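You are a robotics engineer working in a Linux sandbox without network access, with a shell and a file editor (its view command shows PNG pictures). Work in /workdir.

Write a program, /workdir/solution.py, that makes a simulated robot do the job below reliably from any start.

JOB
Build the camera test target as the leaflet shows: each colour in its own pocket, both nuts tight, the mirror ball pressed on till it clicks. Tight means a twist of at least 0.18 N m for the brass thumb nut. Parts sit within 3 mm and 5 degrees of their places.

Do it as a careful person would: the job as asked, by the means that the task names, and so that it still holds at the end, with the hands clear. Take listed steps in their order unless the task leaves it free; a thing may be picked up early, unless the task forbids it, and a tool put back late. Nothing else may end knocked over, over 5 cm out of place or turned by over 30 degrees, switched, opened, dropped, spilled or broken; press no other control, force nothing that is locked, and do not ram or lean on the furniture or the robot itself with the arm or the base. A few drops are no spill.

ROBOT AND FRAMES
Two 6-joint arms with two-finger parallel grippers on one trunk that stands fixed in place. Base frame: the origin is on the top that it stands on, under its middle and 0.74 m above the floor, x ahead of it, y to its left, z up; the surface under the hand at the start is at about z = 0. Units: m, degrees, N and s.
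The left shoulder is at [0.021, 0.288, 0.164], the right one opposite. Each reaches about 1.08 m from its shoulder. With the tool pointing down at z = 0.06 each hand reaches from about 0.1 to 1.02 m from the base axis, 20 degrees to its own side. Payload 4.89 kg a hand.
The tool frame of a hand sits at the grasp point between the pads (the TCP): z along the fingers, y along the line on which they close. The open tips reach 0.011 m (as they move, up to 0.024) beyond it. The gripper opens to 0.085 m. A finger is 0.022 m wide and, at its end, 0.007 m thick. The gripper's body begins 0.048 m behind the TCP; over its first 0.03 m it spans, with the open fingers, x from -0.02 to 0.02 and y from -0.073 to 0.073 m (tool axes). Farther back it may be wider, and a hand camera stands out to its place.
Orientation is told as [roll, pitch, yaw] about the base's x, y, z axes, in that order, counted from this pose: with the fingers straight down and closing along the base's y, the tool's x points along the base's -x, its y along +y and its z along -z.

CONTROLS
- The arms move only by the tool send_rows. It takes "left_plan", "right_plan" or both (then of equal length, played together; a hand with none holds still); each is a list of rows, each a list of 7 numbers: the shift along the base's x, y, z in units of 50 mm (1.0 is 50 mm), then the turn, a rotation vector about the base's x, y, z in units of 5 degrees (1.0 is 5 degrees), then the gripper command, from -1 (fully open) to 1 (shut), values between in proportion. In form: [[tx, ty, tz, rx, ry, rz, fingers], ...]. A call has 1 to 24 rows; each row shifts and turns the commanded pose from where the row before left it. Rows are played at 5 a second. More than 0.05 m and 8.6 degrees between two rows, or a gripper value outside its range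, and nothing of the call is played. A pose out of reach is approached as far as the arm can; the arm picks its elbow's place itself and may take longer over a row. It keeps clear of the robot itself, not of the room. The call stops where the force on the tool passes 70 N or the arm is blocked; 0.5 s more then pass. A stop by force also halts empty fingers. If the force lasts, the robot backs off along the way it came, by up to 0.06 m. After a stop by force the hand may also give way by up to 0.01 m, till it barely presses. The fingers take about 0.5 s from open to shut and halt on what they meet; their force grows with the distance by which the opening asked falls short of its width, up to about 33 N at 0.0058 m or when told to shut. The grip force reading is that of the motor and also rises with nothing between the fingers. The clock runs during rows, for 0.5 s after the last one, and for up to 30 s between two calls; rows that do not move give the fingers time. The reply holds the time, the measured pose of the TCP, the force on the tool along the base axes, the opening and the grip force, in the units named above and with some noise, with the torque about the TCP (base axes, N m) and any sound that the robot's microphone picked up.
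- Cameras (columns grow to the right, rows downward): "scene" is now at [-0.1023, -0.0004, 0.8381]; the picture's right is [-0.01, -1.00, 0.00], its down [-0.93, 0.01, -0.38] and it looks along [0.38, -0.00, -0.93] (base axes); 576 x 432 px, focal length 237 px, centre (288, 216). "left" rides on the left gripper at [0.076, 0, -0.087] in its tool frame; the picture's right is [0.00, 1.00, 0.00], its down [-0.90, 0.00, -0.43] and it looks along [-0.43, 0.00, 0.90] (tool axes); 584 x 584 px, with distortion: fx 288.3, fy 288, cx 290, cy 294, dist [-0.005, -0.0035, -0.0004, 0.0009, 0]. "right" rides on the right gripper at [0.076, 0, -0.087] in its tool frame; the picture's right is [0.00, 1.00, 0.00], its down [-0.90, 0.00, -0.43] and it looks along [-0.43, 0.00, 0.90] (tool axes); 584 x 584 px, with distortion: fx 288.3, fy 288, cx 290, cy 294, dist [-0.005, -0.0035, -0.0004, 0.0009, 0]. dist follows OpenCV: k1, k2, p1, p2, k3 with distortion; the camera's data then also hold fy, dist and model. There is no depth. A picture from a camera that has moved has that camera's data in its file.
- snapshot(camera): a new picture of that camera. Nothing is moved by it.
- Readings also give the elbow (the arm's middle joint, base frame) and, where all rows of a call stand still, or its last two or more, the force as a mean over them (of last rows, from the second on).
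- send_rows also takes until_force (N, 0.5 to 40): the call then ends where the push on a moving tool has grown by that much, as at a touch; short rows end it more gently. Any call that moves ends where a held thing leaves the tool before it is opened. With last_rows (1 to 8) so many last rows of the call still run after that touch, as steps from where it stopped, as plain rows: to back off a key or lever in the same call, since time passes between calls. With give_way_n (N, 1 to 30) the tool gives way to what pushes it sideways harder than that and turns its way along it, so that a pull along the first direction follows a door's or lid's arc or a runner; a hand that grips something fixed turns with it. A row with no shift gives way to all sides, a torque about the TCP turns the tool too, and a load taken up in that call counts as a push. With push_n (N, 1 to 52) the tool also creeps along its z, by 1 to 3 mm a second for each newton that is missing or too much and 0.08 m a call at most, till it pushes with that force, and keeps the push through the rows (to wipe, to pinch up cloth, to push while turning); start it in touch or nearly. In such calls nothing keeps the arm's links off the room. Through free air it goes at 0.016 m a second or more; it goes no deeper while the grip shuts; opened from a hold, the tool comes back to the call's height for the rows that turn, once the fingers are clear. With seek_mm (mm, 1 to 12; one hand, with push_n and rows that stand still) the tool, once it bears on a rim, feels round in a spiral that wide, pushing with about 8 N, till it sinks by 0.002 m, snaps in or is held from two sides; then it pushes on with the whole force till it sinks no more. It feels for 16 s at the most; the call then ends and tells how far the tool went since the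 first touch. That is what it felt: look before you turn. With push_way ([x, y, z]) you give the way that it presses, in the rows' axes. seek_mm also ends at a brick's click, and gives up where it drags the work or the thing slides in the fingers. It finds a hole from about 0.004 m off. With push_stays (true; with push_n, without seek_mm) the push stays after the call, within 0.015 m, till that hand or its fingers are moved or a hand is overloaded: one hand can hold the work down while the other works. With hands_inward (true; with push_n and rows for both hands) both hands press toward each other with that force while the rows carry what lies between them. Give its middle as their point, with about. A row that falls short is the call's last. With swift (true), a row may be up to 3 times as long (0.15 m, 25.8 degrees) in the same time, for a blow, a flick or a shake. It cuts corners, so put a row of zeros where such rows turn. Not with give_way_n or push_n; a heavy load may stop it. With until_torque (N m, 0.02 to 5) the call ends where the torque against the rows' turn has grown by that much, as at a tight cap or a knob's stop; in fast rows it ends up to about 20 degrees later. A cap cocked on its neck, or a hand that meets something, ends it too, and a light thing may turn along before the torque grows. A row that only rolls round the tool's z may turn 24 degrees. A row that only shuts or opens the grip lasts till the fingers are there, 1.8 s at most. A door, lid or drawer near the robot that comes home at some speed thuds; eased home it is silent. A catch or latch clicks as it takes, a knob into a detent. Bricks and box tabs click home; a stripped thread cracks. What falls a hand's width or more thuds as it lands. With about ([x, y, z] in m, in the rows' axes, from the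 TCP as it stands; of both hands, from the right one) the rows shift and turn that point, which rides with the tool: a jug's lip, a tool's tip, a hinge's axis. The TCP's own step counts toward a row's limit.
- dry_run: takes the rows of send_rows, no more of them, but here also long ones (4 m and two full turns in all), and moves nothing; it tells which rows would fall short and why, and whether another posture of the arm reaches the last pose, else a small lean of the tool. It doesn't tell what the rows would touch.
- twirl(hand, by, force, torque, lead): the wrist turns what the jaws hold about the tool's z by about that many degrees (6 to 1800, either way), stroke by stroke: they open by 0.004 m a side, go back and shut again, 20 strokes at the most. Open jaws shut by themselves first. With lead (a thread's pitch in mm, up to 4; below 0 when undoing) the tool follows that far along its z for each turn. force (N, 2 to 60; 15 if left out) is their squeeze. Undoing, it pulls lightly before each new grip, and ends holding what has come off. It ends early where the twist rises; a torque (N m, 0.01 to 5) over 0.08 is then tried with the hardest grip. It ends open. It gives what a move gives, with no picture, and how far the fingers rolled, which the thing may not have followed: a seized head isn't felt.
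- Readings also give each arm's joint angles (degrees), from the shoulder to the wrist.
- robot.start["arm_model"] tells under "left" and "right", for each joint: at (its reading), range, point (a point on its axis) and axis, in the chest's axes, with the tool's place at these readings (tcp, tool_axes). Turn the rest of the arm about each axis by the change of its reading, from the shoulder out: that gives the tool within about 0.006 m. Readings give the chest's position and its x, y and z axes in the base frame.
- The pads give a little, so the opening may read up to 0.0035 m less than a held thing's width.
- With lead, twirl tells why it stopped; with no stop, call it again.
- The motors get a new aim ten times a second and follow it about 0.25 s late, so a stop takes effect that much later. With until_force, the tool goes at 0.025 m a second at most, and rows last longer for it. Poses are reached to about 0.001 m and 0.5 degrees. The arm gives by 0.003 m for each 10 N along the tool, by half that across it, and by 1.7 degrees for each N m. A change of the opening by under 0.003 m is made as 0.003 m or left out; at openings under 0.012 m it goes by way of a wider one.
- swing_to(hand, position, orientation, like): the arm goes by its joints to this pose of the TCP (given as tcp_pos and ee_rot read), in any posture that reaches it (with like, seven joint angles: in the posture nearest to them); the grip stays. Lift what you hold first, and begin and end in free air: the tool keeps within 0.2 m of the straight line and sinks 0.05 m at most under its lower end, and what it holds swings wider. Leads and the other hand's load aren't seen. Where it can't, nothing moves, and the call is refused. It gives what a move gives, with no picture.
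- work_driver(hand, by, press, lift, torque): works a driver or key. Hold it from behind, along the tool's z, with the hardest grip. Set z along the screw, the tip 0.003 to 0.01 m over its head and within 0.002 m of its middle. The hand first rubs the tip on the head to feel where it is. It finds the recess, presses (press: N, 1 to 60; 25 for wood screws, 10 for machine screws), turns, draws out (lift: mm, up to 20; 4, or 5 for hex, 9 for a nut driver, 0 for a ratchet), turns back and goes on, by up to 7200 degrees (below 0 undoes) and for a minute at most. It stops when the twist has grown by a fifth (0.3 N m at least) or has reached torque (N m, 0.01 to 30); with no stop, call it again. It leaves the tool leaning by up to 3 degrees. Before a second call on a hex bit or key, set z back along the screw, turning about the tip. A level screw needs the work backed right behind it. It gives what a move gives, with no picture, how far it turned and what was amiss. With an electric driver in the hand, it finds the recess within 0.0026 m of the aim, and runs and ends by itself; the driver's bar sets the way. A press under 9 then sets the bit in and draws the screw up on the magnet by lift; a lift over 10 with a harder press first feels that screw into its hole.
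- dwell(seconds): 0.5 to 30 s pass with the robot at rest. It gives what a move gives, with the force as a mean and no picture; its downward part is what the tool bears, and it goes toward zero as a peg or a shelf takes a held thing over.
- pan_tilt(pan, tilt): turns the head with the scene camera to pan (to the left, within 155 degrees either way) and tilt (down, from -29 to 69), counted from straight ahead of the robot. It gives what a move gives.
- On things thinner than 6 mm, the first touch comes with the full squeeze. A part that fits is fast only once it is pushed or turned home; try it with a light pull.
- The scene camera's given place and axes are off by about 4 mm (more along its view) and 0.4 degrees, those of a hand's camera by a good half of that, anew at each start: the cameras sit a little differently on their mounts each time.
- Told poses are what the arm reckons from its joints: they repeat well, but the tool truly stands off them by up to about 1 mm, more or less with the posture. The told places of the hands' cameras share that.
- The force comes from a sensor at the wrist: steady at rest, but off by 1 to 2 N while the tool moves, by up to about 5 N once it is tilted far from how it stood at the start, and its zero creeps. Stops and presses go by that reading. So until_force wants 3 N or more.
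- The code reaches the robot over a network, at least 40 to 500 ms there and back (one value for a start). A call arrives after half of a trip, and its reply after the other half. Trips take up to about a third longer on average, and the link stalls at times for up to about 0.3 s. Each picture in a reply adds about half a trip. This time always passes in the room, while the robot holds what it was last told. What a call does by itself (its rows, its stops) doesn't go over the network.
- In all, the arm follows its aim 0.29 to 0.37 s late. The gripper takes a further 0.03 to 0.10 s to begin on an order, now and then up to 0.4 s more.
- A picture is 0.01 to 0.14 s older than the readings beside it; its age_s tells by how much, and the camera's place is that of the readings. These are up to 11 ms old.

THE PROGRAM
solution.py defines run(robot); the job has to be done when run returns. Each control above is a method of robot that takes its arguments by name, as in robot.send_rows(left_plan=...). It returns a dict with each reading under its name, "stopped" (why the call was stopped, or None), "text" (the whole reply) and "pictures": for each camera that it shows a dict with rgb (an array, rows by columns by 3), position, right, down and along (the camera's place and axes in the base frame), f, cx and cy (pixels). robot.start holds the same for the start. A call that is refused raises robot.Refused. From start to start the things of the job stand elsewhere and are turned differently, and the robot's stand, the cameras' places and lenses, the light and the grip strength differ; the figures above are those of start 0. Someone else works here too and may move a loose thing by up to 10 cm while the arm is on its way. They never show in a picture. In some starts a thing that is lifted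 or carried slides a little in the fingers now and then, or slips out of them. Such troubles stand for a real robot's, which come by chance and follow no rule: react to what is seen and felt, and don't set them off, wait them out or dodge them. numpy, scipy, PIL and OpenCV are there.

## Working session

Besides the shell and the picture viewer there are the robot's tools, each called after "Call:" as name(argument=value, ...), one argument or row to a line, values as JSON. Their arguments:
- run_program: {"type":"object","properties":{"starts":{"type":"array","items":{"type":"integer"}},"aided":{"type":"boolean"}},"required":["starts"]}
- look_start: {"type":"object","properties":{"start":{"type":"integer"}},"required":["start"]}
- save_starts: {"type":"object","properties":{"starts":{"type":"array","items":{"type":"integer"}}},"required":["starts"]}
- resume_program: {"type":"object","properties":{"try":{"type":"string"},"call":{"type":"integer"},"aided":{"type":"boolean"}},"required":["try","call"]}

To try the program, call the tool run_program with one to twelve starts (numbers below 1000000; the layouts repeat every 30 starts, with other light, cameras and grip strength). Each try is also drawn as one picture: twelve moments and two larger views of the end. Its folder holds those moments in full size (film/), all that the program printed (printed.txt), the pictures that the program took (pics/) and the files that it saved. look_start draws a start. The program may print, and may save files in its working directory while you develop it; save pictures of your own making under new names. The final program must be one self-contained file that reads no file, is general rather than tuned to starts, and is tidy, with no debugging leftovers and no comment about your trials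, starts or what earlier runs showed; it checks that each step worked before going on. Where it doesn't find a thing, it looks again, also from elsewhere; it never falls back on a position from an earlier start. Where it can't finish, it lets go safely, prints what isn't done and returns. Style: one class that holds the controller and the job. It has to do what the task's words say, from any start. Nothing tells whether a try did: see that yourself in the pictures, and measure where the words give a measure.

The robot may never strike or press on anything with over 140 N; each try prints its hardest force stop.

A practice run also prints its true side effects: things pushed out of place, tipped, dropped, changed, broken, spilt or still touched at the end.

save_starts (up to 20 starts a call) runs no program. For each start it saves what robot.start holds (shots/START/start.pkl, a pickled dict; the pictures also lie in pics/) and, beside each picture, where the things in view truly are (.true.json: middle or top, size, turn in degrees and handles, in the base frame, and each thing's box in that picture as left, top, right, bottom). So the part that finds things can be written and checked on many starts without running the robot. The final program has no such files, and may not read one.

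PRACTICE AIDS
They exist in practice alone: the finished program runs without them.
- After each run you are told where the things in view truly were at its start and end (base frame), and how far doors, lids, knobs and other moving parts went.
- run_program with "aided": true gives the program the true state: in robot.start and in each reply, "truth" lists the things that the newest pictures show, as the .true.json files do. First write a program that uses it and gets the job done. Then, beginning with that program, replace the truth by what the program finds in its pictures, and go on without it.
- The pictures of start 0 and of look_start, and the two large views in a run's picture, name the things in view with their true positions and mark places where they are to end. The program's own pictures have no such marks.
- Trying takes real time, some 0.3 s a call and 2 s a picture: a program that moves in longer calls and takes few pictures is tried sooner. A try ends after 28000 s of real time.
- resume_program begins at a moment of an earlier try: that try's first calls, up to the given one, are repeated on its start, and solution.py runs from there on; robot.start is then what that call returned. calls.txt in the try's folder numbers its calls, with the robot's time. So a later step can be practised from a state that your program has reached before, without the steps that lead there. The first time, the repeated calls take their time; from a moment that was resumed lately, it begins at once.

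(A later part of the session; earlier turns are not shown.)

View /workdir/tmp/sheet0.png

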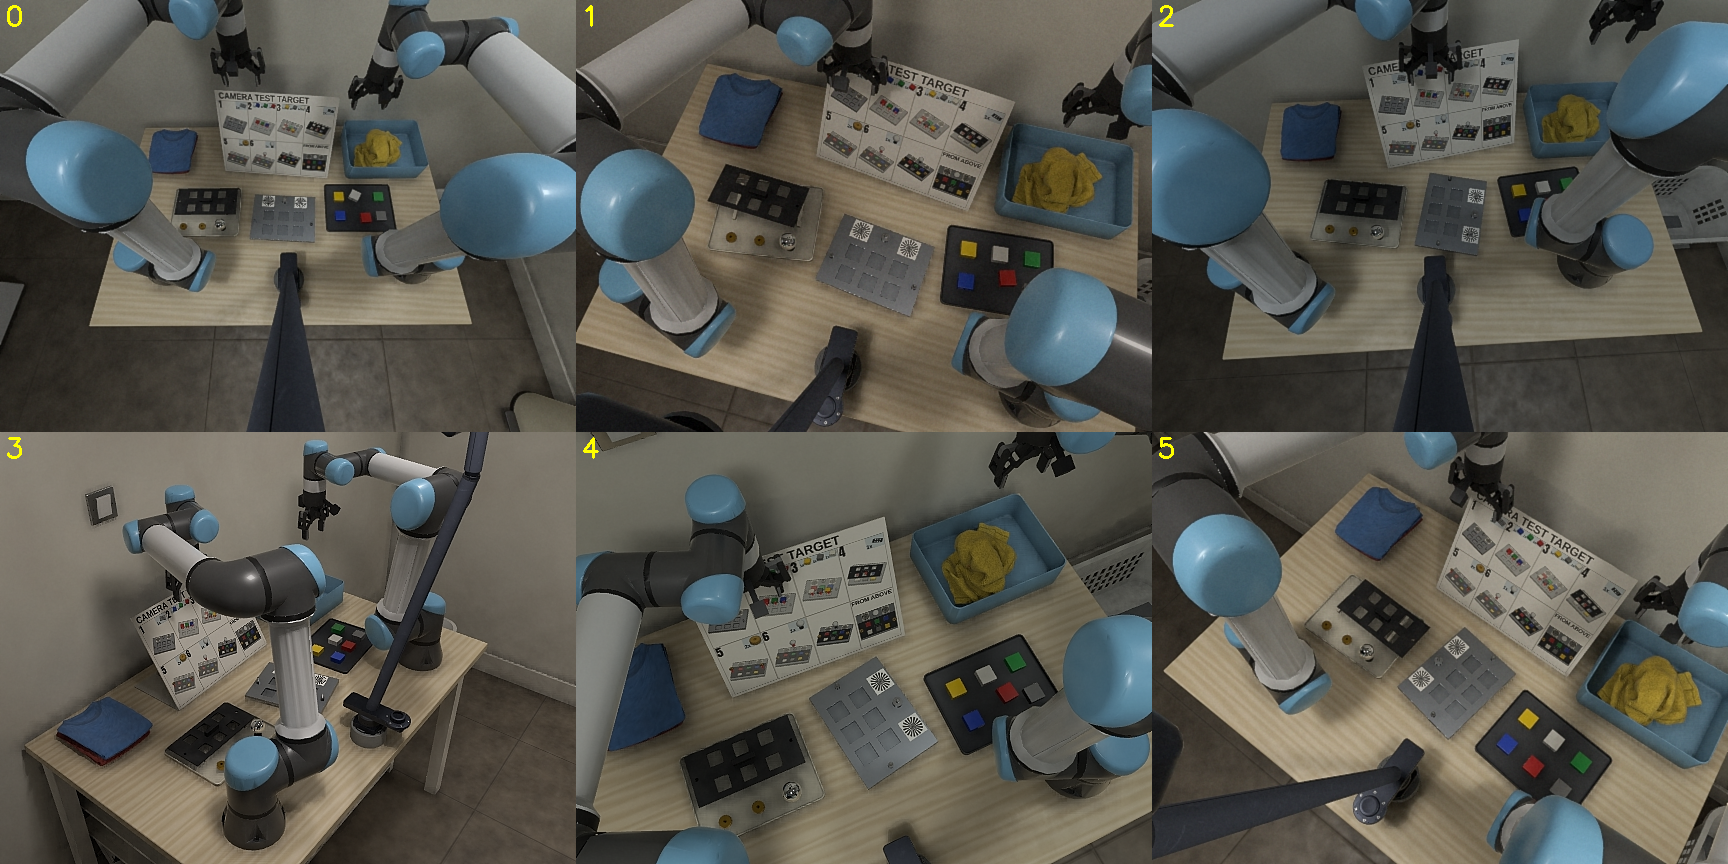

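View /workdir/tmp/sheet2.png

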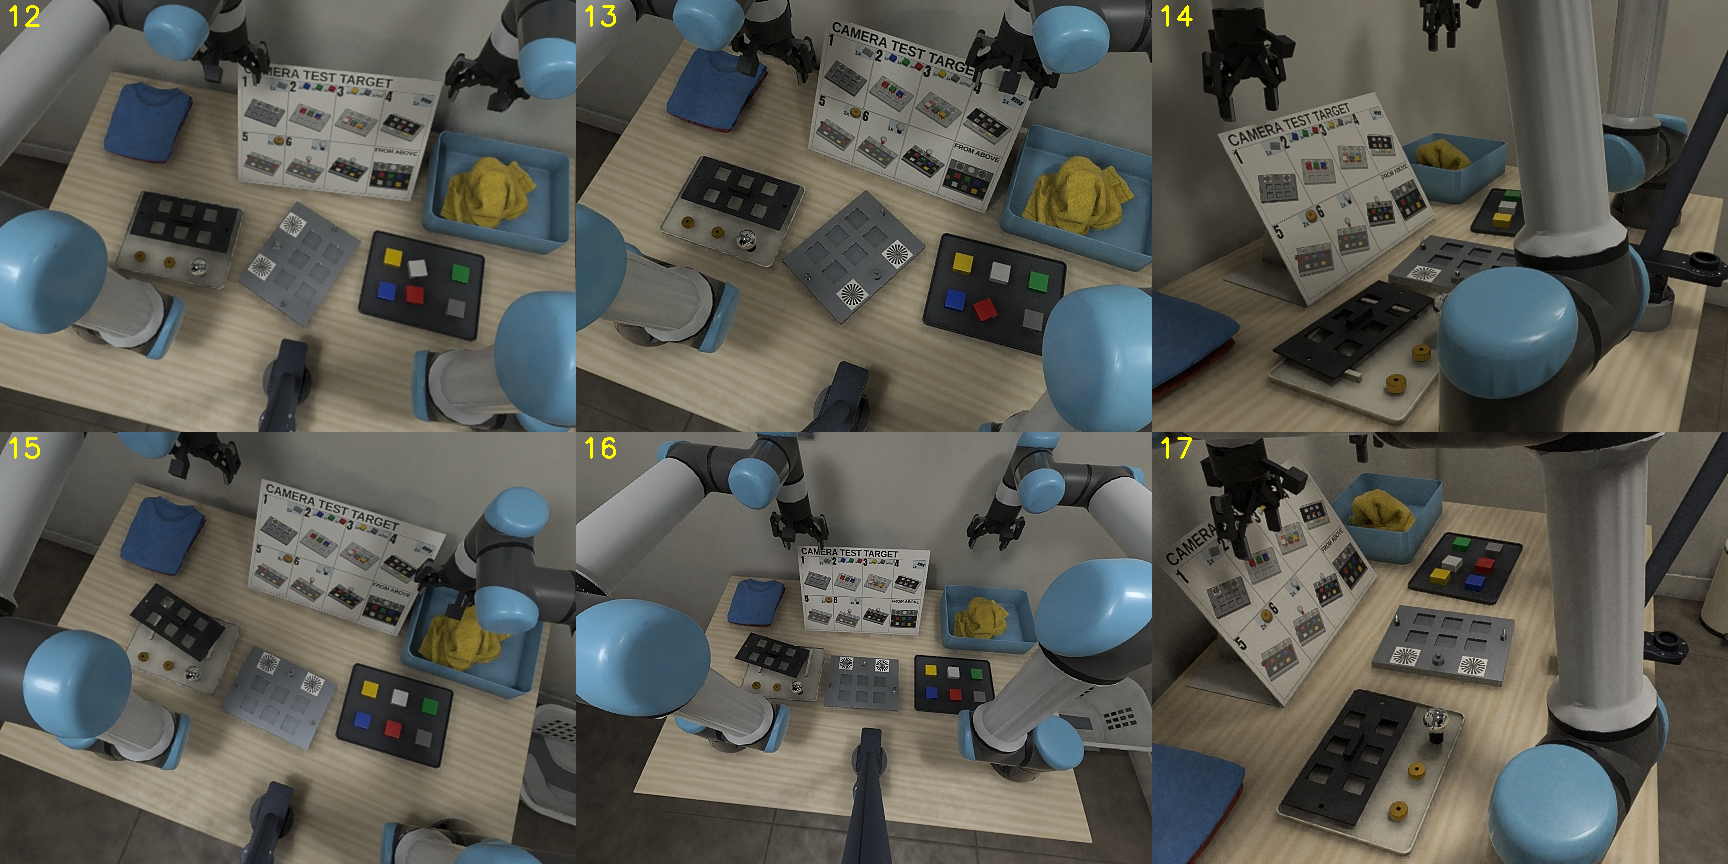

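```bash
cd /workdir; cat > tmp/lib.py <<'E'
import numpy as np, cv2, pickle
from scipy.spatial.transform import Rotation as Rot
R0=np.diag([-1.,1.,-1.])
def ori(roll=0,pitch=0,yaw=0):
    return Rot.from_euler('xyz',[roll,pitch,yaw],degrees=True).as_matrix()@R0
class H:
    def __init__(s,robot):
        s.r=robot; s.last=robot.start; s.g={'left':-1,'right':-1}
    def pose(s,h):
        return np.array(s.last[h+'_tcp_pos']),ori(*s.last[h+'_ee_rot'])
    def call(s,name,show=False,**kw):
        r=getattr(s.r,name)(**kw)
        if 'left_tcp_pos' in r: s.last=r
        if show: print('>>>',name,{k:v for k,v in kw.items() if 'plan' not in k},'\n',r['text'],list(r.get('pictures',{})))
        return r
    def move(s,h,p=None,R=None,g=None,step=0.045,astep=8,show=False,still=0,**kw):
        p0,Ra=s.pose(h)
        p=p0 if p is None else np.array(p,float); R=Ra if R is None else R
        if g is not None: s.g[h]=g
        d=p-p0; w=Rot.from_matrix(R@Ra.T).as_rotvec(degrees=True)
        n=int(max(1,np.ceil(np.linalg.norm(d)/step),np.ceil(np.linalg.norm(w)/astep)))
        rows=[list(d/n/0.05)+list(w/n/5)+[s.g[h]]]*n+[[0]*6+[s.g[h]]]*still
        for i in range(0,len(rows),24):
            r=s.call('send_rows',show=show,**{h+'_plan':rows[i:i+24]},**kw)
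            if r['stopped']: print('stopped',r['stopped']); break
        return r
    def snap(s,h,name=None):
        r=s.call('snapshot',camera=h)
        p=r['pictures'][h]
        if name:
            cv2.imwrite(name+'.png',p['rgb'][:,:,::-1]); pickle.dump((p,r.get('truth'),s.last['text']),open(name+'.pkl','wb'))
        return p
    def camat(s,h,c,R,**kw):
        return s.move(h,np.array(c)-R@np.array([0.076,0,-0.087]),R,**kw)
E
cat tmp/lib.py > solution.py; cat >> solution.py <<'E'
def run(robot):
    h=H(robot)
    print([a for a in dir(robot) if not a.startswith('_')])
    print(robot.start.get('truth'))
    h.move('left',[0.40,0.14,0.36],show=True)
    r=h.call('snapshot',show=True,camera='left'); print(r.keys())
    R=ori(0,-30,0)
    for i,(y,x,z) in enumerate([(0.14,0.30,0.31),(-0.04,0.30,0.31),(-0.04,0.27,0.22),(0.14,0.27,0.22)]):
        h.camat('left',[x,y,z],R,show=True)
        h.snap('left',f'leaf{i}')
    h.move('left',[0.24,0.019,0.16],ori())
    h.snap('left','base0')
    h.move('left',[0.24,0.019,0.08],ori())
    h.snap('left','base1')
    h.move('left',[0.27,0.315,0.16],ori())
    h.snap('left','mask0')
    h.move('left',[0.30,0.315,0.09],ori())
    h.snap('left','mask1')
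    h.move('left',[0.2,0.30,0.10],ori(),show=True)
    h.snap('left','nuts0')
    h.move('right',[0.27,-0.27,0.16],ori())
    h.snap('right','tray0')
E
```

```text
(no output)
```

Call:
run_program(
  starts=[0],
  aided=true,
)

```text
start 0: the program ran to its end; ended at 21 s after 22 calls; force stops 0; side effects: none; picture: runs/004_start0/film.png
truly, at the start (base frame, m): target base middle [0.23, 0.019, 0.02], turned -93.0 degrees; red block middle [0.225, -0.289, 0.013], turned 92.0 degrees; green block middle [0.311, -0.347, 0.013], turned -91.0 degrees; blue block middle [0.233, -0.194, 0.013], turned -91.0 degrees; white block middle [0.318, -0.258, 0.013], turned 151.0 degrees; grey block middle [0.231, -0.346, 0.013], turned -91.0 degrees; yellow block middle [0.313, -0.195, 0.013], turned -91.0 degrees; window mask middle [0.298, 0.315, 0.025], turned -90.0 degrees; brass thumb nut middle [0.196, 0.39, 0.012], turned -90.0 degrees; brass thumb nut middle [0.196, 0.32, 0.012], turned -90.0 degrees; mirror ball middle [0.192, 0.245, 0.035], turned -90.0 degrees; target leaflet middle [0.518, 0.042, 0.133], turned -95.0 degrees; yellow t-shirt middle [0.518, -0.371, 0.036], its own corners (two of the hem, then the upper outer ends) [[0.439, -0.375, 0.005], [0.511, -0.367, 0.005], [0.567, -0.469, 0.005], [0.463, -0.294, 0.005]], the middle of its top edge [0.602, -0.394, 0.009], 20% lying open; blue washing tub middle [0.515, -0.38, 0.043], turned -90.0 degrees; block tray middle [0.272, -0.27, 0.006], turned -91.0 degrees
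truly, at the end (base frame, m): target base middle [0.23, 0.019, 0.02], turned -93.0 degrees; red block middle [0.225, -0.289, 0.013], turned 92.0 degrees; green block middle [0.311, -0.347, 0.013], turned -91.0 degrees; blue block middle [0.233, -0.194, 0.013], turned -91.0 degrees; white block middle [0.318, -0.258, 0.013], turned 151.0 degrees; grey block middle [0.231, -0.346, 0.013], turned -91.0 degrees; yellow block middle [0.313, -0.195, 0.013], turned -91.0 degrees; window mask middle [0.298, 0.315, 0.025], turned -90.0 degrees; brass thumb nut middle [0.196, 0.39, 0.012], turned -90.0 degrees; brass thumb nut middle [0.196, 0.32, 0.012], turned -90.0 degrees; mirror ball middle [0.192, 0.245, 0.035], turned -90.0 degrees; mask tray middle [0.26, 0.315, 0.008], turned -90.0 degrees; block tray middle [0.272, -0.27, 0.006], turned -91.0 degrees; yellow t-shirt middle [0.518, -0.371, 0.036], its own corners (two of the hem, then the upper outer ends) [[0.439, -0.375, 0.005], [0.511, -0.367, 0.005], [0.567, -0.469, 0.005], [0.463, -0.294, 0.005]], the middle of its top edge [0.602, -0.394, 0.009], 20% lying open; blue washing tub middle [0.515, -0.38, 0.043], turned -90.0 degrees; folded blue t-shirt middle [0.535, 0.485, 0.031], turned -89.0 degrees
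2]
left_contact_force: [-1.3, 0.1, -0.1]
left_torque: [-0.01, -0.18, -0.02]
left_finger_gap: 0.0851
left_gripper_force: 0.0
left_joint angles: [51.1, 9.0, 0.0, 116.4, 146.0, 112.8, 46.6]
left_elbow: [0.0961, 0.364, 0.584]
right_tcp_pos: [0.4992, -0.2547, 0.2808]
right_ee_rot: [0.0, 0.1, 0.0]
right_contact_force: [0.0, -0.2, 0.0]
right_torque: [0.03, 0.0, 0.01]
right_finger_gap: 0.0851
right_gripper_force: 0.2
right_joint angles: [4.0, -4.9, 0.0, 104.4, 99.4, 90.0, 4.0]
right_elbow: [0.0231, -0.416, 0.5869]
left joints allow a turn about the tool's z of: [220.0, -120.0]
chest position: [-0.0001, -0.0002, 0.164]
chest axes: [[1.0, 0.0, 0.0], [0.0, 1.0, 0.0], [0.0, 0.0, 1.0]]
head pan, tilt: [-0.4, 67.7] []
>>> send_rows {} 
 time_s: 9.3
left_tcp_pos: [0.3791, 0.1394, 0.1827]
left_ee_rot: [-0.2, -29.9, 0.2]
left_contact_force: [-1.4, -0.6, -1.0]
left_torque: [0.08, -0.27, 0.02]
left_finger_gap: 0.0851
left_gripper_force: 0.0
left_joint angles: [31.7, -12.3, 0.0, 138.4, 152.3, 105.1, 28.3]
left_elbow: [-0.021, 0.4621, 0.5789]
right_tcp_pos: [0.4992, -0.2546, 0.2808]
right_ee_rot: [0.0, 0.1, 0.0]
right_contact_force: [0.0, 0.0, 0.2]
right_torque: [0.0, 0.01, 0.0]
right_finger_gap: 0.0851
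right_gripper_force: 0.1
right_joint angles: [4.0, -4.9, 0.0, 104.4, 99.4, 89.9, 4.0]
right_elbow: [0.0231, -0.416, 0.5869]
left joints allow a turn about the tool's z of: [200.0, -140.0]
chest position: [-0.0001, -0.0002, 0.164]
chest axes: [[1.0, 0.0001, 0.0], [-0.0001, 1.0, 0.0], [0.0, 0.0, 1.0]]
head pan, tilt: [-0.4, 67.7] []
>>> send_rows {} 
 time_s: 18.7
left_tcp_pos: [0.2514, 0.3078, 0.0949]
left_ee_rot: [0.0, 0.0, 0.0]
left_contact_force: [0.4, 0.6, -0.1]
left_torque: [-0.07, 0.06, -0.01]
left_finger_gap: 0.0851
left_gripper_force: 0.1
left_joint angles: [-6.8, -43.1, 0.0, 153.6, 110.5, 90.0, -6.8]
left_elbow: [-0.228, 0.379, 0.4741]
left hand out of reach, approached as far as the arm can: row 2 (row 2: the arm would meet the robot's body; short by 0.018 m and 0.0 degrees)
right_tcp_pos: [0.4992, -0.2545, 0.2808]
right_ee_rot: [0.0, 0.1, 0.1]
right_contact_force: [-0.3, 0.1, -0.1]
right_torque: [-0.01, -0.03, 0.01]
right_finger_gap: 0.0851
right_gripper_force: 0.0
right_joint angles: [4.0, -4.9, 0.0, 104.4, 99.4, 90.0, 4.0]
right_elbow: [0.0231, -0.416, 0.5869]
left joints allow a turn about the tool's z of: [160.0, -180.0]
chest position: [-0.0001, -0.0002, 0.164]
chest axes: [[1.0, 0.0001, 0.0], [-0.0001, 1.0, 0.0], [0.0, 0.0, 1.0]]
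head pan, tilt: [-0.4, 67.7] []
```

```bash
cd /workdir; ls -R runs/004_start0; cat runs/004_start0/calls.txt; head -c 1500 runs/004_start0/printed.txt; grep -n "reach\|stopped" runs/004_start0/printed.txt; cat > tmp/up.py <<'E'
import sys,cv2,numpy as np
# up.py out scale rot files...
out=sys.argv[1]; sc=float(sys.argv[2]); rot=int(sys.argv[3]); ims=[]
for f in sys.argv[4:]:
    box=None
    if '@' in f: f,b=f.split('@'); box=list(map(int,b.split(',')))
    im=cv2.imread(f)
    if box: im=im[box[1]:box[3],box[0]:box[2]]
    if rot: im=im[::-1,::-1]
    ims.append(cv2.resize(im,None,fx=sc,fy=sc,interpolation=cv2.INTER_CUBIC))
H=max(i.shape[0] for i in ims); W=max(i.shape[1] for i in ims)
ims=[cv2.copyMakeBorder(i,0,H-i.shape[0],0,W-i.shape[1],0) for i in ims]
n=len(ims); c=n if n<=2 else (2 if n==4 else (3 if n<=9 else 4))
while len(ims)%c: ims.append(np.zeros_like(ims[0]))
cv2.imwrite(out,np.vstack([np.hstack(ims[i:i+c]) for i in range(0,len(ims),c)]))
E
D=runs/004_start0; python3 tmp/up.py tmp/a.png 1.6 1 $D/leaf0.png@0,0,584,430 $D/leaf1.png@0,0,584,430 $D/leaf3.png@0,0,584,430 $D/leaf2.png@0,0,584,430
```

```text
runs/004_start0:
base0.pkl
base0.png
base1.pkl
base1.png
calls.txt
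film
film.png
leaf0.pkl
leaf0.png
leaf1.pkl
leaf1.png
leaf2.pkl
leaf2.png
leaf3.pkl
leaf3.png
mask0.pkl
mask0.png
mask1.pkl
mask1.png
nuts0.pkl
nuts0.png
pics
printed.txt
solution.py
tray0.pkl
tray0.png

runs/004_start0/film:
00_0s.png
01_0s.png
02_5s.png
03_5s.png
04_5s.png
05_12s.png
06_12s.png
07_17s.png
08_17s.png
09_17s.png
10_21s.png
11_21s.png

runs/004_start0/pics:
000_left.json
000_left.png
000_right.json
000_right.png
000_scene.json
000_scene.png
002_left.json
002_left.png
004_left.json
004_left.png
007_left.json
007_left.png
009_left.json
009_left.png
011_left.json
011_left.png
014_left.json
014_left.png
016_left.json
016_left.png
018_left.json
018_left.png
021_left.json
021_left.png
023_left.json
023_left.png
025_right.json
025_right.png
1 1.6 s send_rows
2 1.8 s snapshot
3 3.5 s send_rows
4 3.7 s snapshot
5 5.4 s send_rows
6 5.6 s snapshot
7 7.2 s send_rows
8 7.3 s snapshot
9 9.3 s send_rows
10 9.4 s snapshot
11 11.6 s send_rows
12 11.8 s snapshot
13 13.1 s send_rows
14 13.3 s snapshot
15 15.6 s send_rows
16 15.8 s snapshot
17 17.1 s send_rows
18 17.3 s snapshot
19 18.7 s send_rows
20 18.8 s snapshot
21 21.0 s send_rows
22 21.1 s snapshot
['Refused', 'start']
[{'name': 'target base', 'centre': [0.23, 0.019, 0.02], 'size': [0.236, 0.18, 0.041], 'yaw': -93.0, 'tilt': 0, 'foot_top_z': [0.0, 0.041]}, {'name': 'red block', 'centre': [0.225, -0.289, 0.013], 'size': [0.036, 0.036, 0.018], 'yaw': 92.0, 'tilt': 0, 'foot_top_z': [0.004, 0.022]}, {'name': 'green block', 'centre': [0.311, -0.347, 0.013], 'size': [0.036, 0.036, 0.018], 'yaw': -91.0, 'tilt': 0, 'foot_top_z': [0.004, 0.022]}, {'name': 'blue block', 'centre': [0.233, -0.194, 0.013], 'size': [0.036, 0.036, 0.018], 'yaw': -91.0, 'tilt': 0, 'foot_top_z': [0.004, 0.022]}, {'name': 'white block', 'centre': [0.318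, -0.258, 0.013], 'size': [0.036, 0.036, 0.018], 'yaw': 151.0, 'tilt': 0, 'foot_top_z': [0.004, 0.022]}, {'name': 'grey block', 'centre': [0.231, -0.346, 0.013], 'size': [0.036, 0.036, 0.018], 'yaw': -91.0, 'tilt': 0, 'foot_top_z': [0.004, 0.022]}, {'name': 'yellow block', 'centre': [0.313, -0.195, 0.013], 'size': [0.036, 0.036, 0.018], 'yaw': -91.0, 'tilt': 0, 'foot_top_z': [0.004, 0.022]}, {'name': 'window mask', 'centre': [0.298, 0.315, 0.025], 'size': [0.232, 0.112, 0.02], 'yaw': -90.0, 'tilt': 0, 'foot_top_z': [0.015, 0.035]}, {'name': 'brass thumb nut', 'centre': [0.196, 0.39, 0.012], 'size': [0.026, 0.026, 0.016], 'yaw': -90.0, 'tilt': 0, 'foot_top_z': [0.004, 0.02]}, {'name': 'brass thumb nut', 'centre': [0.196, 0.32, 0.012], 'size': [0.026, 0.026, 0.016], 'yaw': -90.0, 'tilt': 0, 'foot_top_z': [0.004, 0.02]}, {'name': 'mirror ball', 'centre': [0.127:dict_keys(['stopped', 'text', 'taken', 'truth', 'pictures'])
126:left hand out of reach, approached as far as the arm can: row 2 (row 2: the arm would meet the robot's body; short by 0.018 m and 0.0 degrees)
```

View /workdir/tmp/a.png

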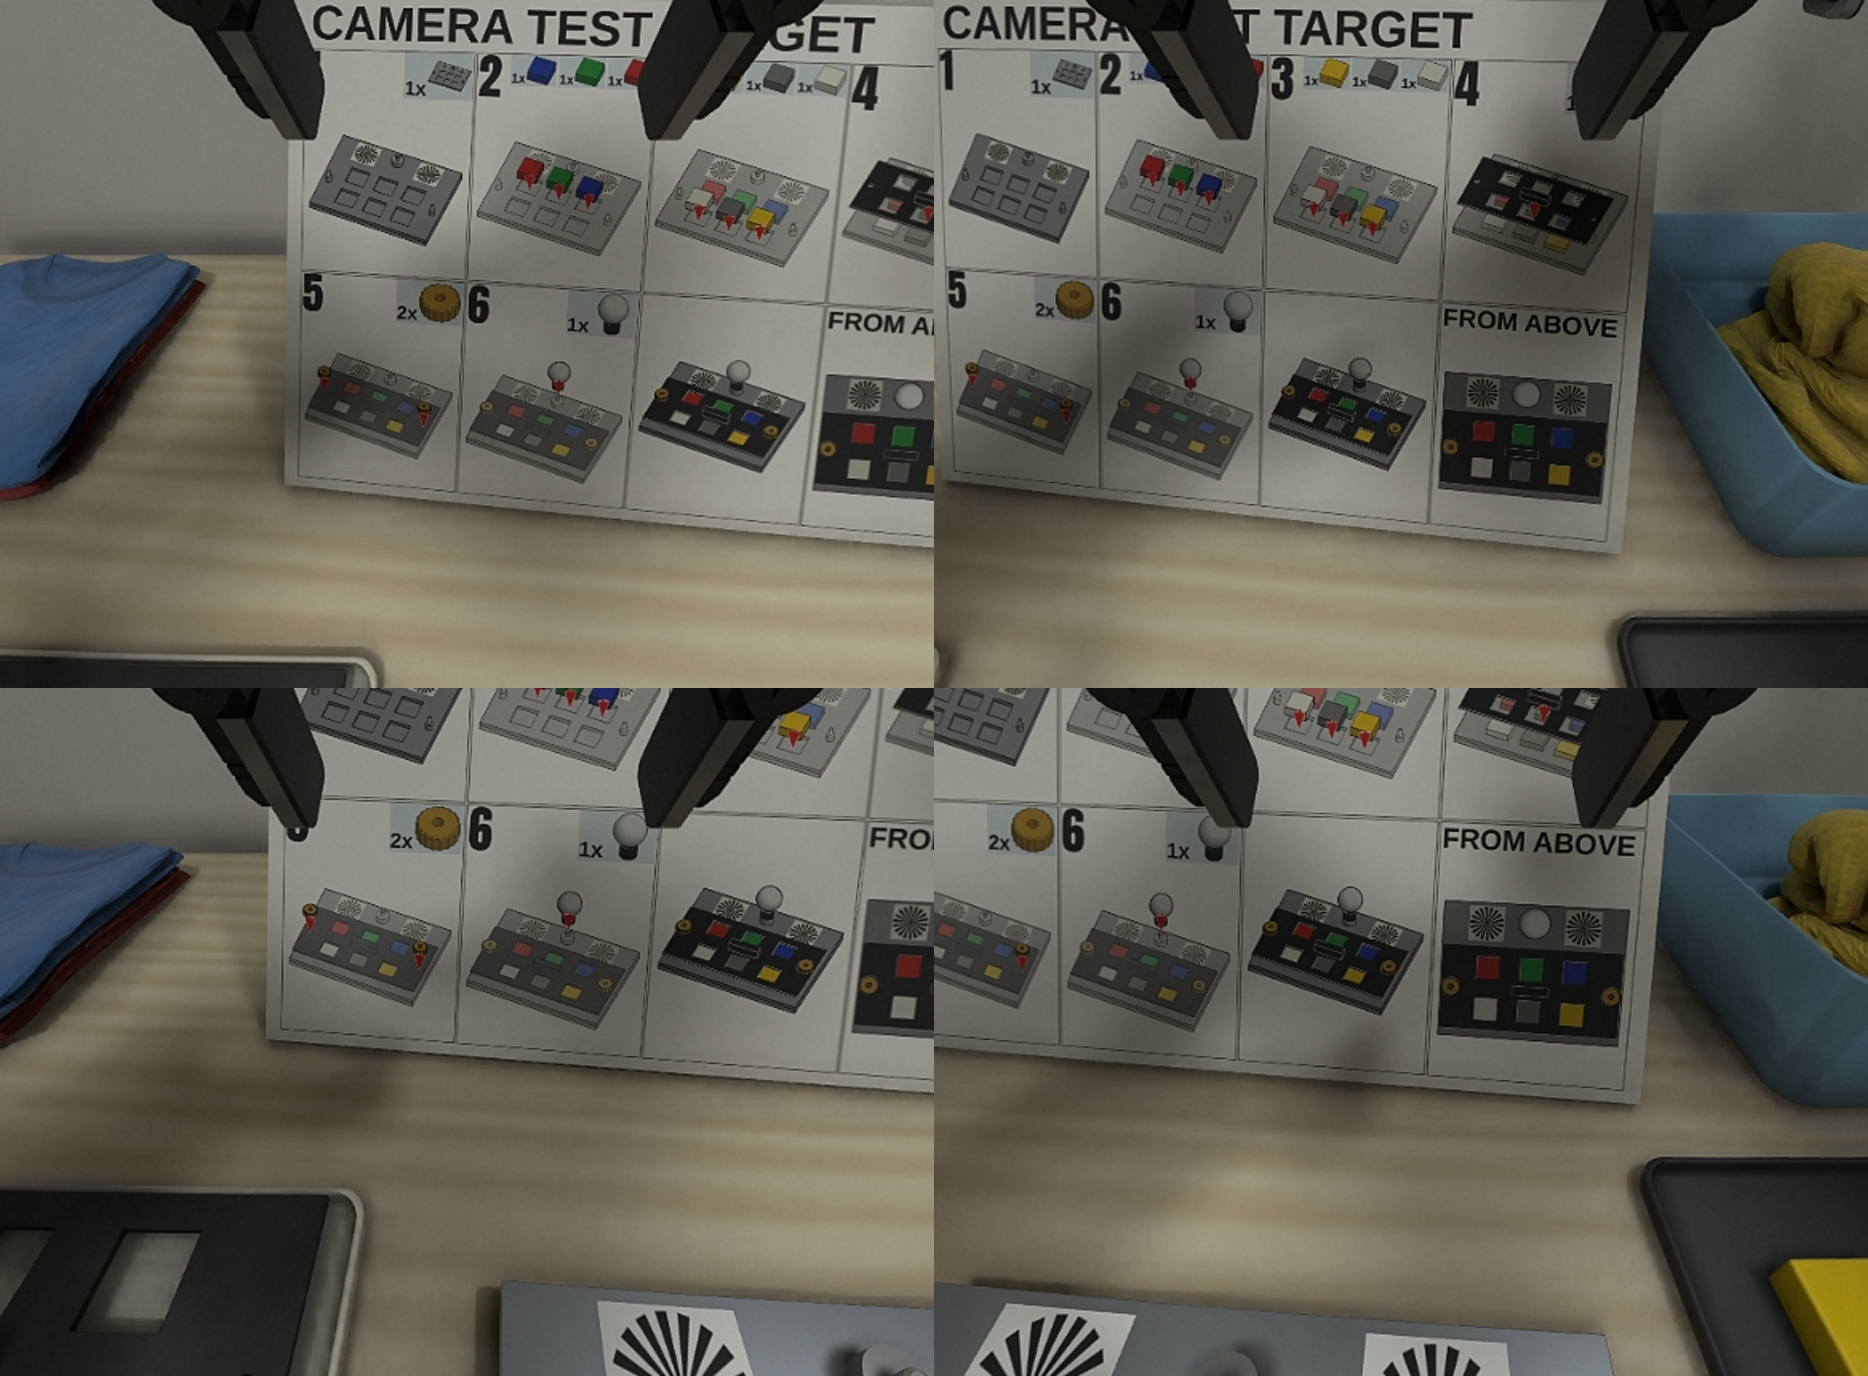

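```bash
cd /workdir; D=runs/004_start0; python3 tmp/up.py tmp/a.png 1.1 1 $D/base0.png $D/base1.png $D/mask0.png $D/mask1.png $D/nuts0.png $D/tray0.png
```

```text
(no output)
```

View /workdir/tmp/a.png

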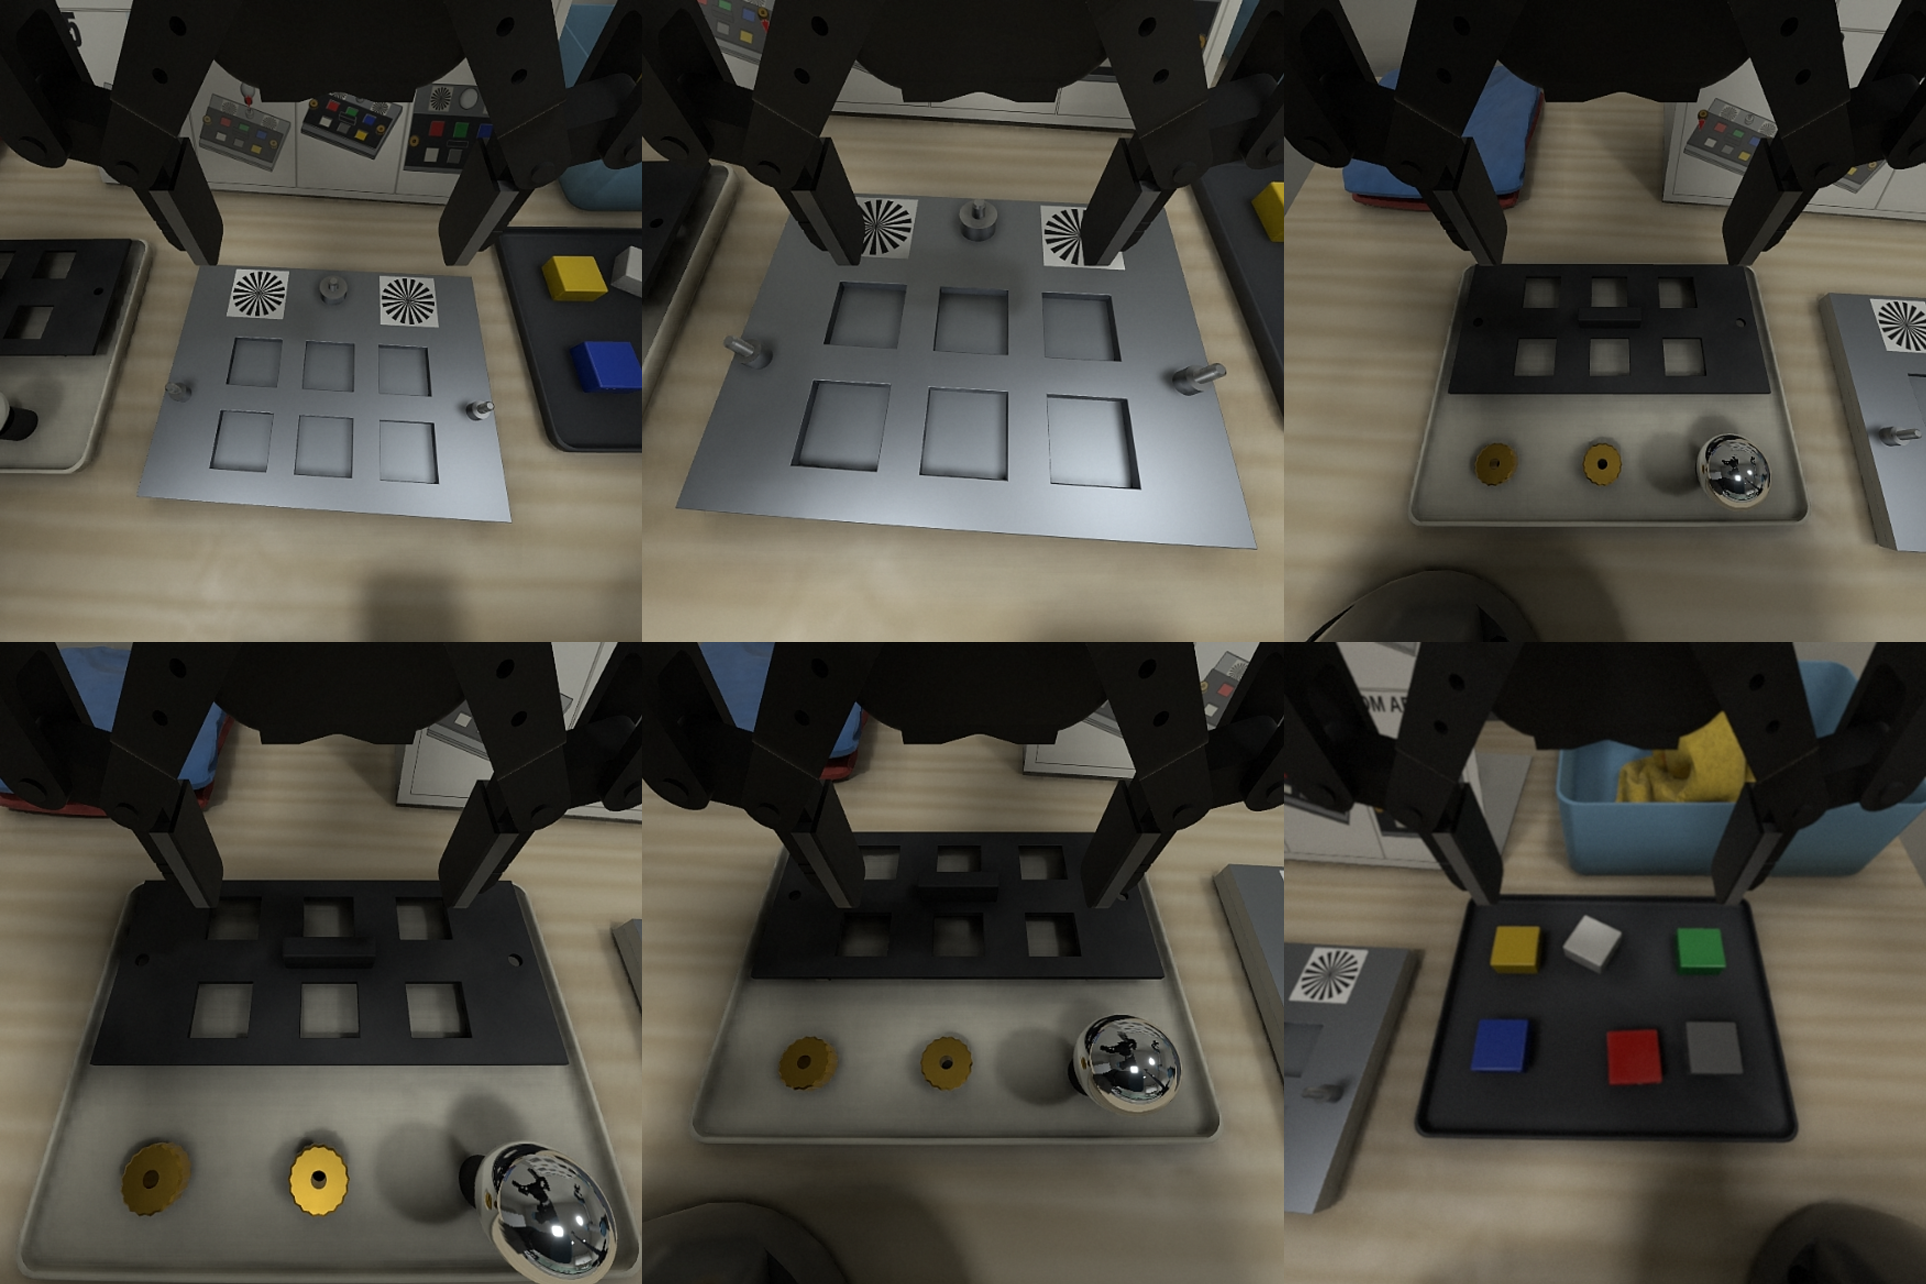

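View /workdir/runs/004_start0/film.png

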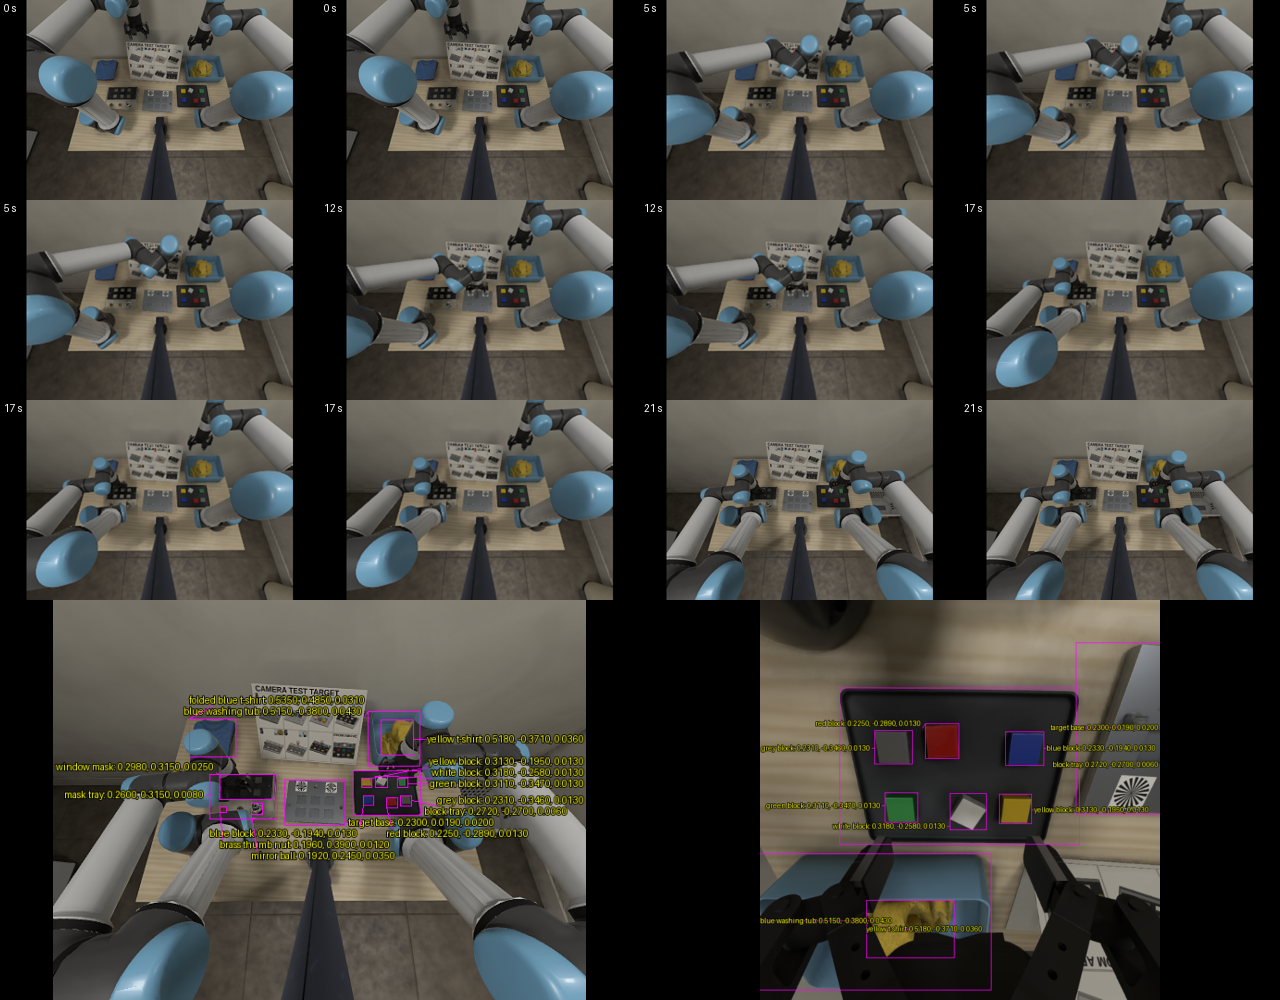

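```bash
cd /workdir
cat tmp/lib.py > solution.py; cat >> solution.py <<'E'
def dry(h,hand,ps,g=-1):
    p0,Ra=h.pose(hand); rows=[]
    for p,R in ps:
        w=Rot.from_matrix(R@Ra.T).as_rotvec(degrees=True)
        rows.append(list((np.array(p)-p0)/0.05)+list(w/5)+[g]); p0,Ra=np.array(p),R
    r=h.r.dry_run(**{hand+'_plan':rows})
    return r
def run(robot):
    h=H(robot)
    h.move('left',[0.42,0.36,0.40])
    h.move('right',[0.36,-0.1,0.25])
    r=dry(h,'right',[([0.196,0.39,0.15],ori()),([0.196,0.39,0.015],ori())])
    print(r)
    for hand,pts in (('right',[(0.196,0.39),(0.196,0.32),(0.192,0.245),(0.298,0.315),(0.231,-0.346),(0.225,-0.289)]),('left',[(0.196,0.39),(0.196,0.32),(0.192,0.245)])):
      for x,y in pts:
        for yaw in (0,90,-90,179):
            r=dry(h,hand,[([0.33,y*0.5,0.2],ori(0,0,yaw)),([x,y,0.15],ori(0,0,yaw)),([x,y,0.015],ori(0,0,yaw))])
            print(hand,x,y,yaw,r['text'].replace('\n',' | '))
    h.move('right',[0.42,-0.36,0.40])
    h.move('left',[0.36,0.1,0.25])
    for hand,pts in (('left',[(0.226,-0.419),(0.193,-0.309),(0.203,-0.337),(0.35,-0.39),(0.15,0),(0.15,-0.1)]),):
      for x,y in pts:
        for yaw in (0,90,-90,179):
            r=dry(h,hand,[([0.33,y*0.5,0.2],ori(0,0,yaw)),([x,y,0.15],ori(0,0,yaw)),([x,y,0.015],ori(0,0,yaw))])
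            print(hand,x,y,yaw,r['text'].replace('\n',' | '))
E
```

```text
(no output)
```

Call:
run_program(
  starts=[0],
)

```text
start 0: the program ran to its end; ended at 19 s after 65 calls; force stops 0; side effects: none; picture: runs/005_start0/film.png
truly, at the start (base frame, m): target base middle [0.23, 0.019, 0.02], turned -93.0 degrees; red block middle [0.225, -0.289, 0.013], turned 92.0 degrees; green block middle [0.311, -0.347, 0.013], turned -91.0 degrees; blue block middle [0.233, -0.194, 0.013], turned -91.0 degrees; white block middle [0.318, -0.258, 0.013], turned 151.0 degrees; grey block middle [0.231, -0.346, 0.013], turned -91.0 degrees; yellow block middle [0.313, -0.195, 0.013], turned -91.0 degrees; window mask middle [0.298, 0.315, 0.025], turned -90.0 degrees; brass thumb nut middle [0.196, 0.39, 0.012], turned -90.0 degrees; brass thumb nut middle [0.196, 0.32, 0.012], turned -90.0 degrees; mirror ball middle [0.192, 0.245, 0.035], turned -90.0 degrees; target leaflet middle [0.518, 0.042, 0.133], turned -95.0 degrees; yellow t-shirt middle [0.518, -0.371, 0.036], its own corners (two of the hem, then the upper outer ends) [[0.439, -0.375, 0.005], [0.511, -0.367, 0.005], [0.567, -0.469, 0.005], [0.463, -0.294, 0.005]], the middle of its top edge [0.602, -0.394, 0.009], 20% lying open; blue washing tub middle [0.515, -0.38, 0.043], turned -90.0 degrees; block tray middle [0.272, -0.27, 0.006], turned -91.0 degrees
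truly, at the end (base frame, m): target base middle [0.23, 0.019, 0.02], turned -93.0 degrees; red block middle [0.225, -0.289, 0.013], turned 92.0 degrees; green block middle [0.311, -0.347, 0.013], turned -91.0 degrees; blue block middle [0.233, -0.194, 0.013], turned -91.0 degrees; white block middle [0.318, -0.258, 0.013], turned 151.0 degrees; grey block middle [0.231, -0.346, 0.013], turned -91.0 degrees; yellow block middle [0.313, -0.195, 0.013], turned -91.0 degrees; window mask middle [0.298, 0.315, 0.025], turned -90.0 degrees; brass thumb nut middle [0.196, 0.39, 0.012], turned -90.0 degrees; brass thumb nut middle [0.196, 0.32, 0.012], turned -90.0 degrees; mirror ball middle [0.192, 0.245, 0.035], turned -90.0 degrees; target leaflet middle [0.518, 0.042, 0.133], turned -95.0 degrees; mask tray middle [0.26, 0.315, 0.008], turned -90.0 degrees; yellow t-shirt middle [0.518, -0.371, 0.036], its own corners (two of the hem, then the upper outer ends) [[0.439, -0.375, 0.005], [0.511, -0.367, 0.005], [0.567, -0.469, 0.005], [0.463, -0.294, 0.005]], the middle of its top edge [0.602, -0.394, 0.009], 20% lying open; blue washing tub middle [0.515, -0.38, 0.043], turned -90.0 degrees; block tray middle [0.272, -0.27, 0.006], turned -91.0 degrees
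m here; it does with the tool turned by [-21.0, 22.0, 0.0] degrees about the base axes)
left 0.203 -0.337 0 left hand would fall short: row 2, 3 (row 2: the arm would meet the other arm; short by 0.047 m and 0.0 degrees; no clear posture reaches the last pose from here; it does with the tool turned by [0.0, 30.0, 0.0] degrees about the base axes)
left 0.203 -0.337 90 left hand would fall short: row 2, 3 (row 2: the arm would meet the other arm; short by 0.06 m and 0.0 degrees; no clear posture reaches the last pose from here; it does with the tool turned by [0.0, 15.0, 0.0] degrees about the base axes)
left 0.203 -0.337 -90 left hand would fall short: row 2, 3 (row 2: the arm would meet the other arm; short by 0.06 m and 0.0 degrees; no clear posture reaches the last pose from here; it does with the tool turned by [0.0, 15.0, 0.0] degrees about the base axes)
left 0.203 -0.337 179 left hand would fall short: row 1, 2, 3 (row 1: joint 6 at its end (1 is at the shoulder); short by 0.08 m and 52.0 degrees; no clear posture reaches the last pose from here; it does with the tool turned by [-10.0, 11.0, 0.0] degrees about the base axes)
left 0.35 -0.39 0 left hand would fall short: row 2 (row 2: the arm would meet the other arm; short by 0.008 m and 0.0 degrees; another posture of the arm reaches the last pose)
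left 0.35 -0.39 90 left hand would fall short: row 2 (row 2: the arm would meet the other arm; short by 0.009 m and 0.0 degrees; another posture of the arm reaches the last pose)
left 0.35 -0.39 -90 left hand would fall short: row 2 (row 2: the arm would meet the other arm; short by 0.009 m and 0.0 degrees; another posture of the arm reaches the last pose)
left 0.35 -0.39 179 left hand would fall short: row 1, 2, 3 (row 1: joint 6 at its end (1 is at the shoulder); short by 0.089 m and 53.0 degrees; another posture of the arm reaches the last pose)
left 0.15 0 0 every row is in reach
left 0.15 0 90 every row is in reach
left 0.15 0 -90 every row is in reach
left 0.15 0 179 left hand would fall short: row 1, 2, 3 (row 1: joint 6 at its end (1 is at the shoulder); short by 0.028 m and 42.0 degrees; another posture of the arm reaches the last pose)
left 0.15 -0.1 0 every row is in reach
left 0.15 -0.1 90 every row is in reach
left 0.15 -0.1 -90 every row is in reach
left 0.15 -0.1 179 left hand would fall short: row 1, 2, 3 (row 1: joint 6 at its end (1 is at the shoulder); short by 0.042 m and 46.0 degrees; another posture of the arm reaches the last pose)
```

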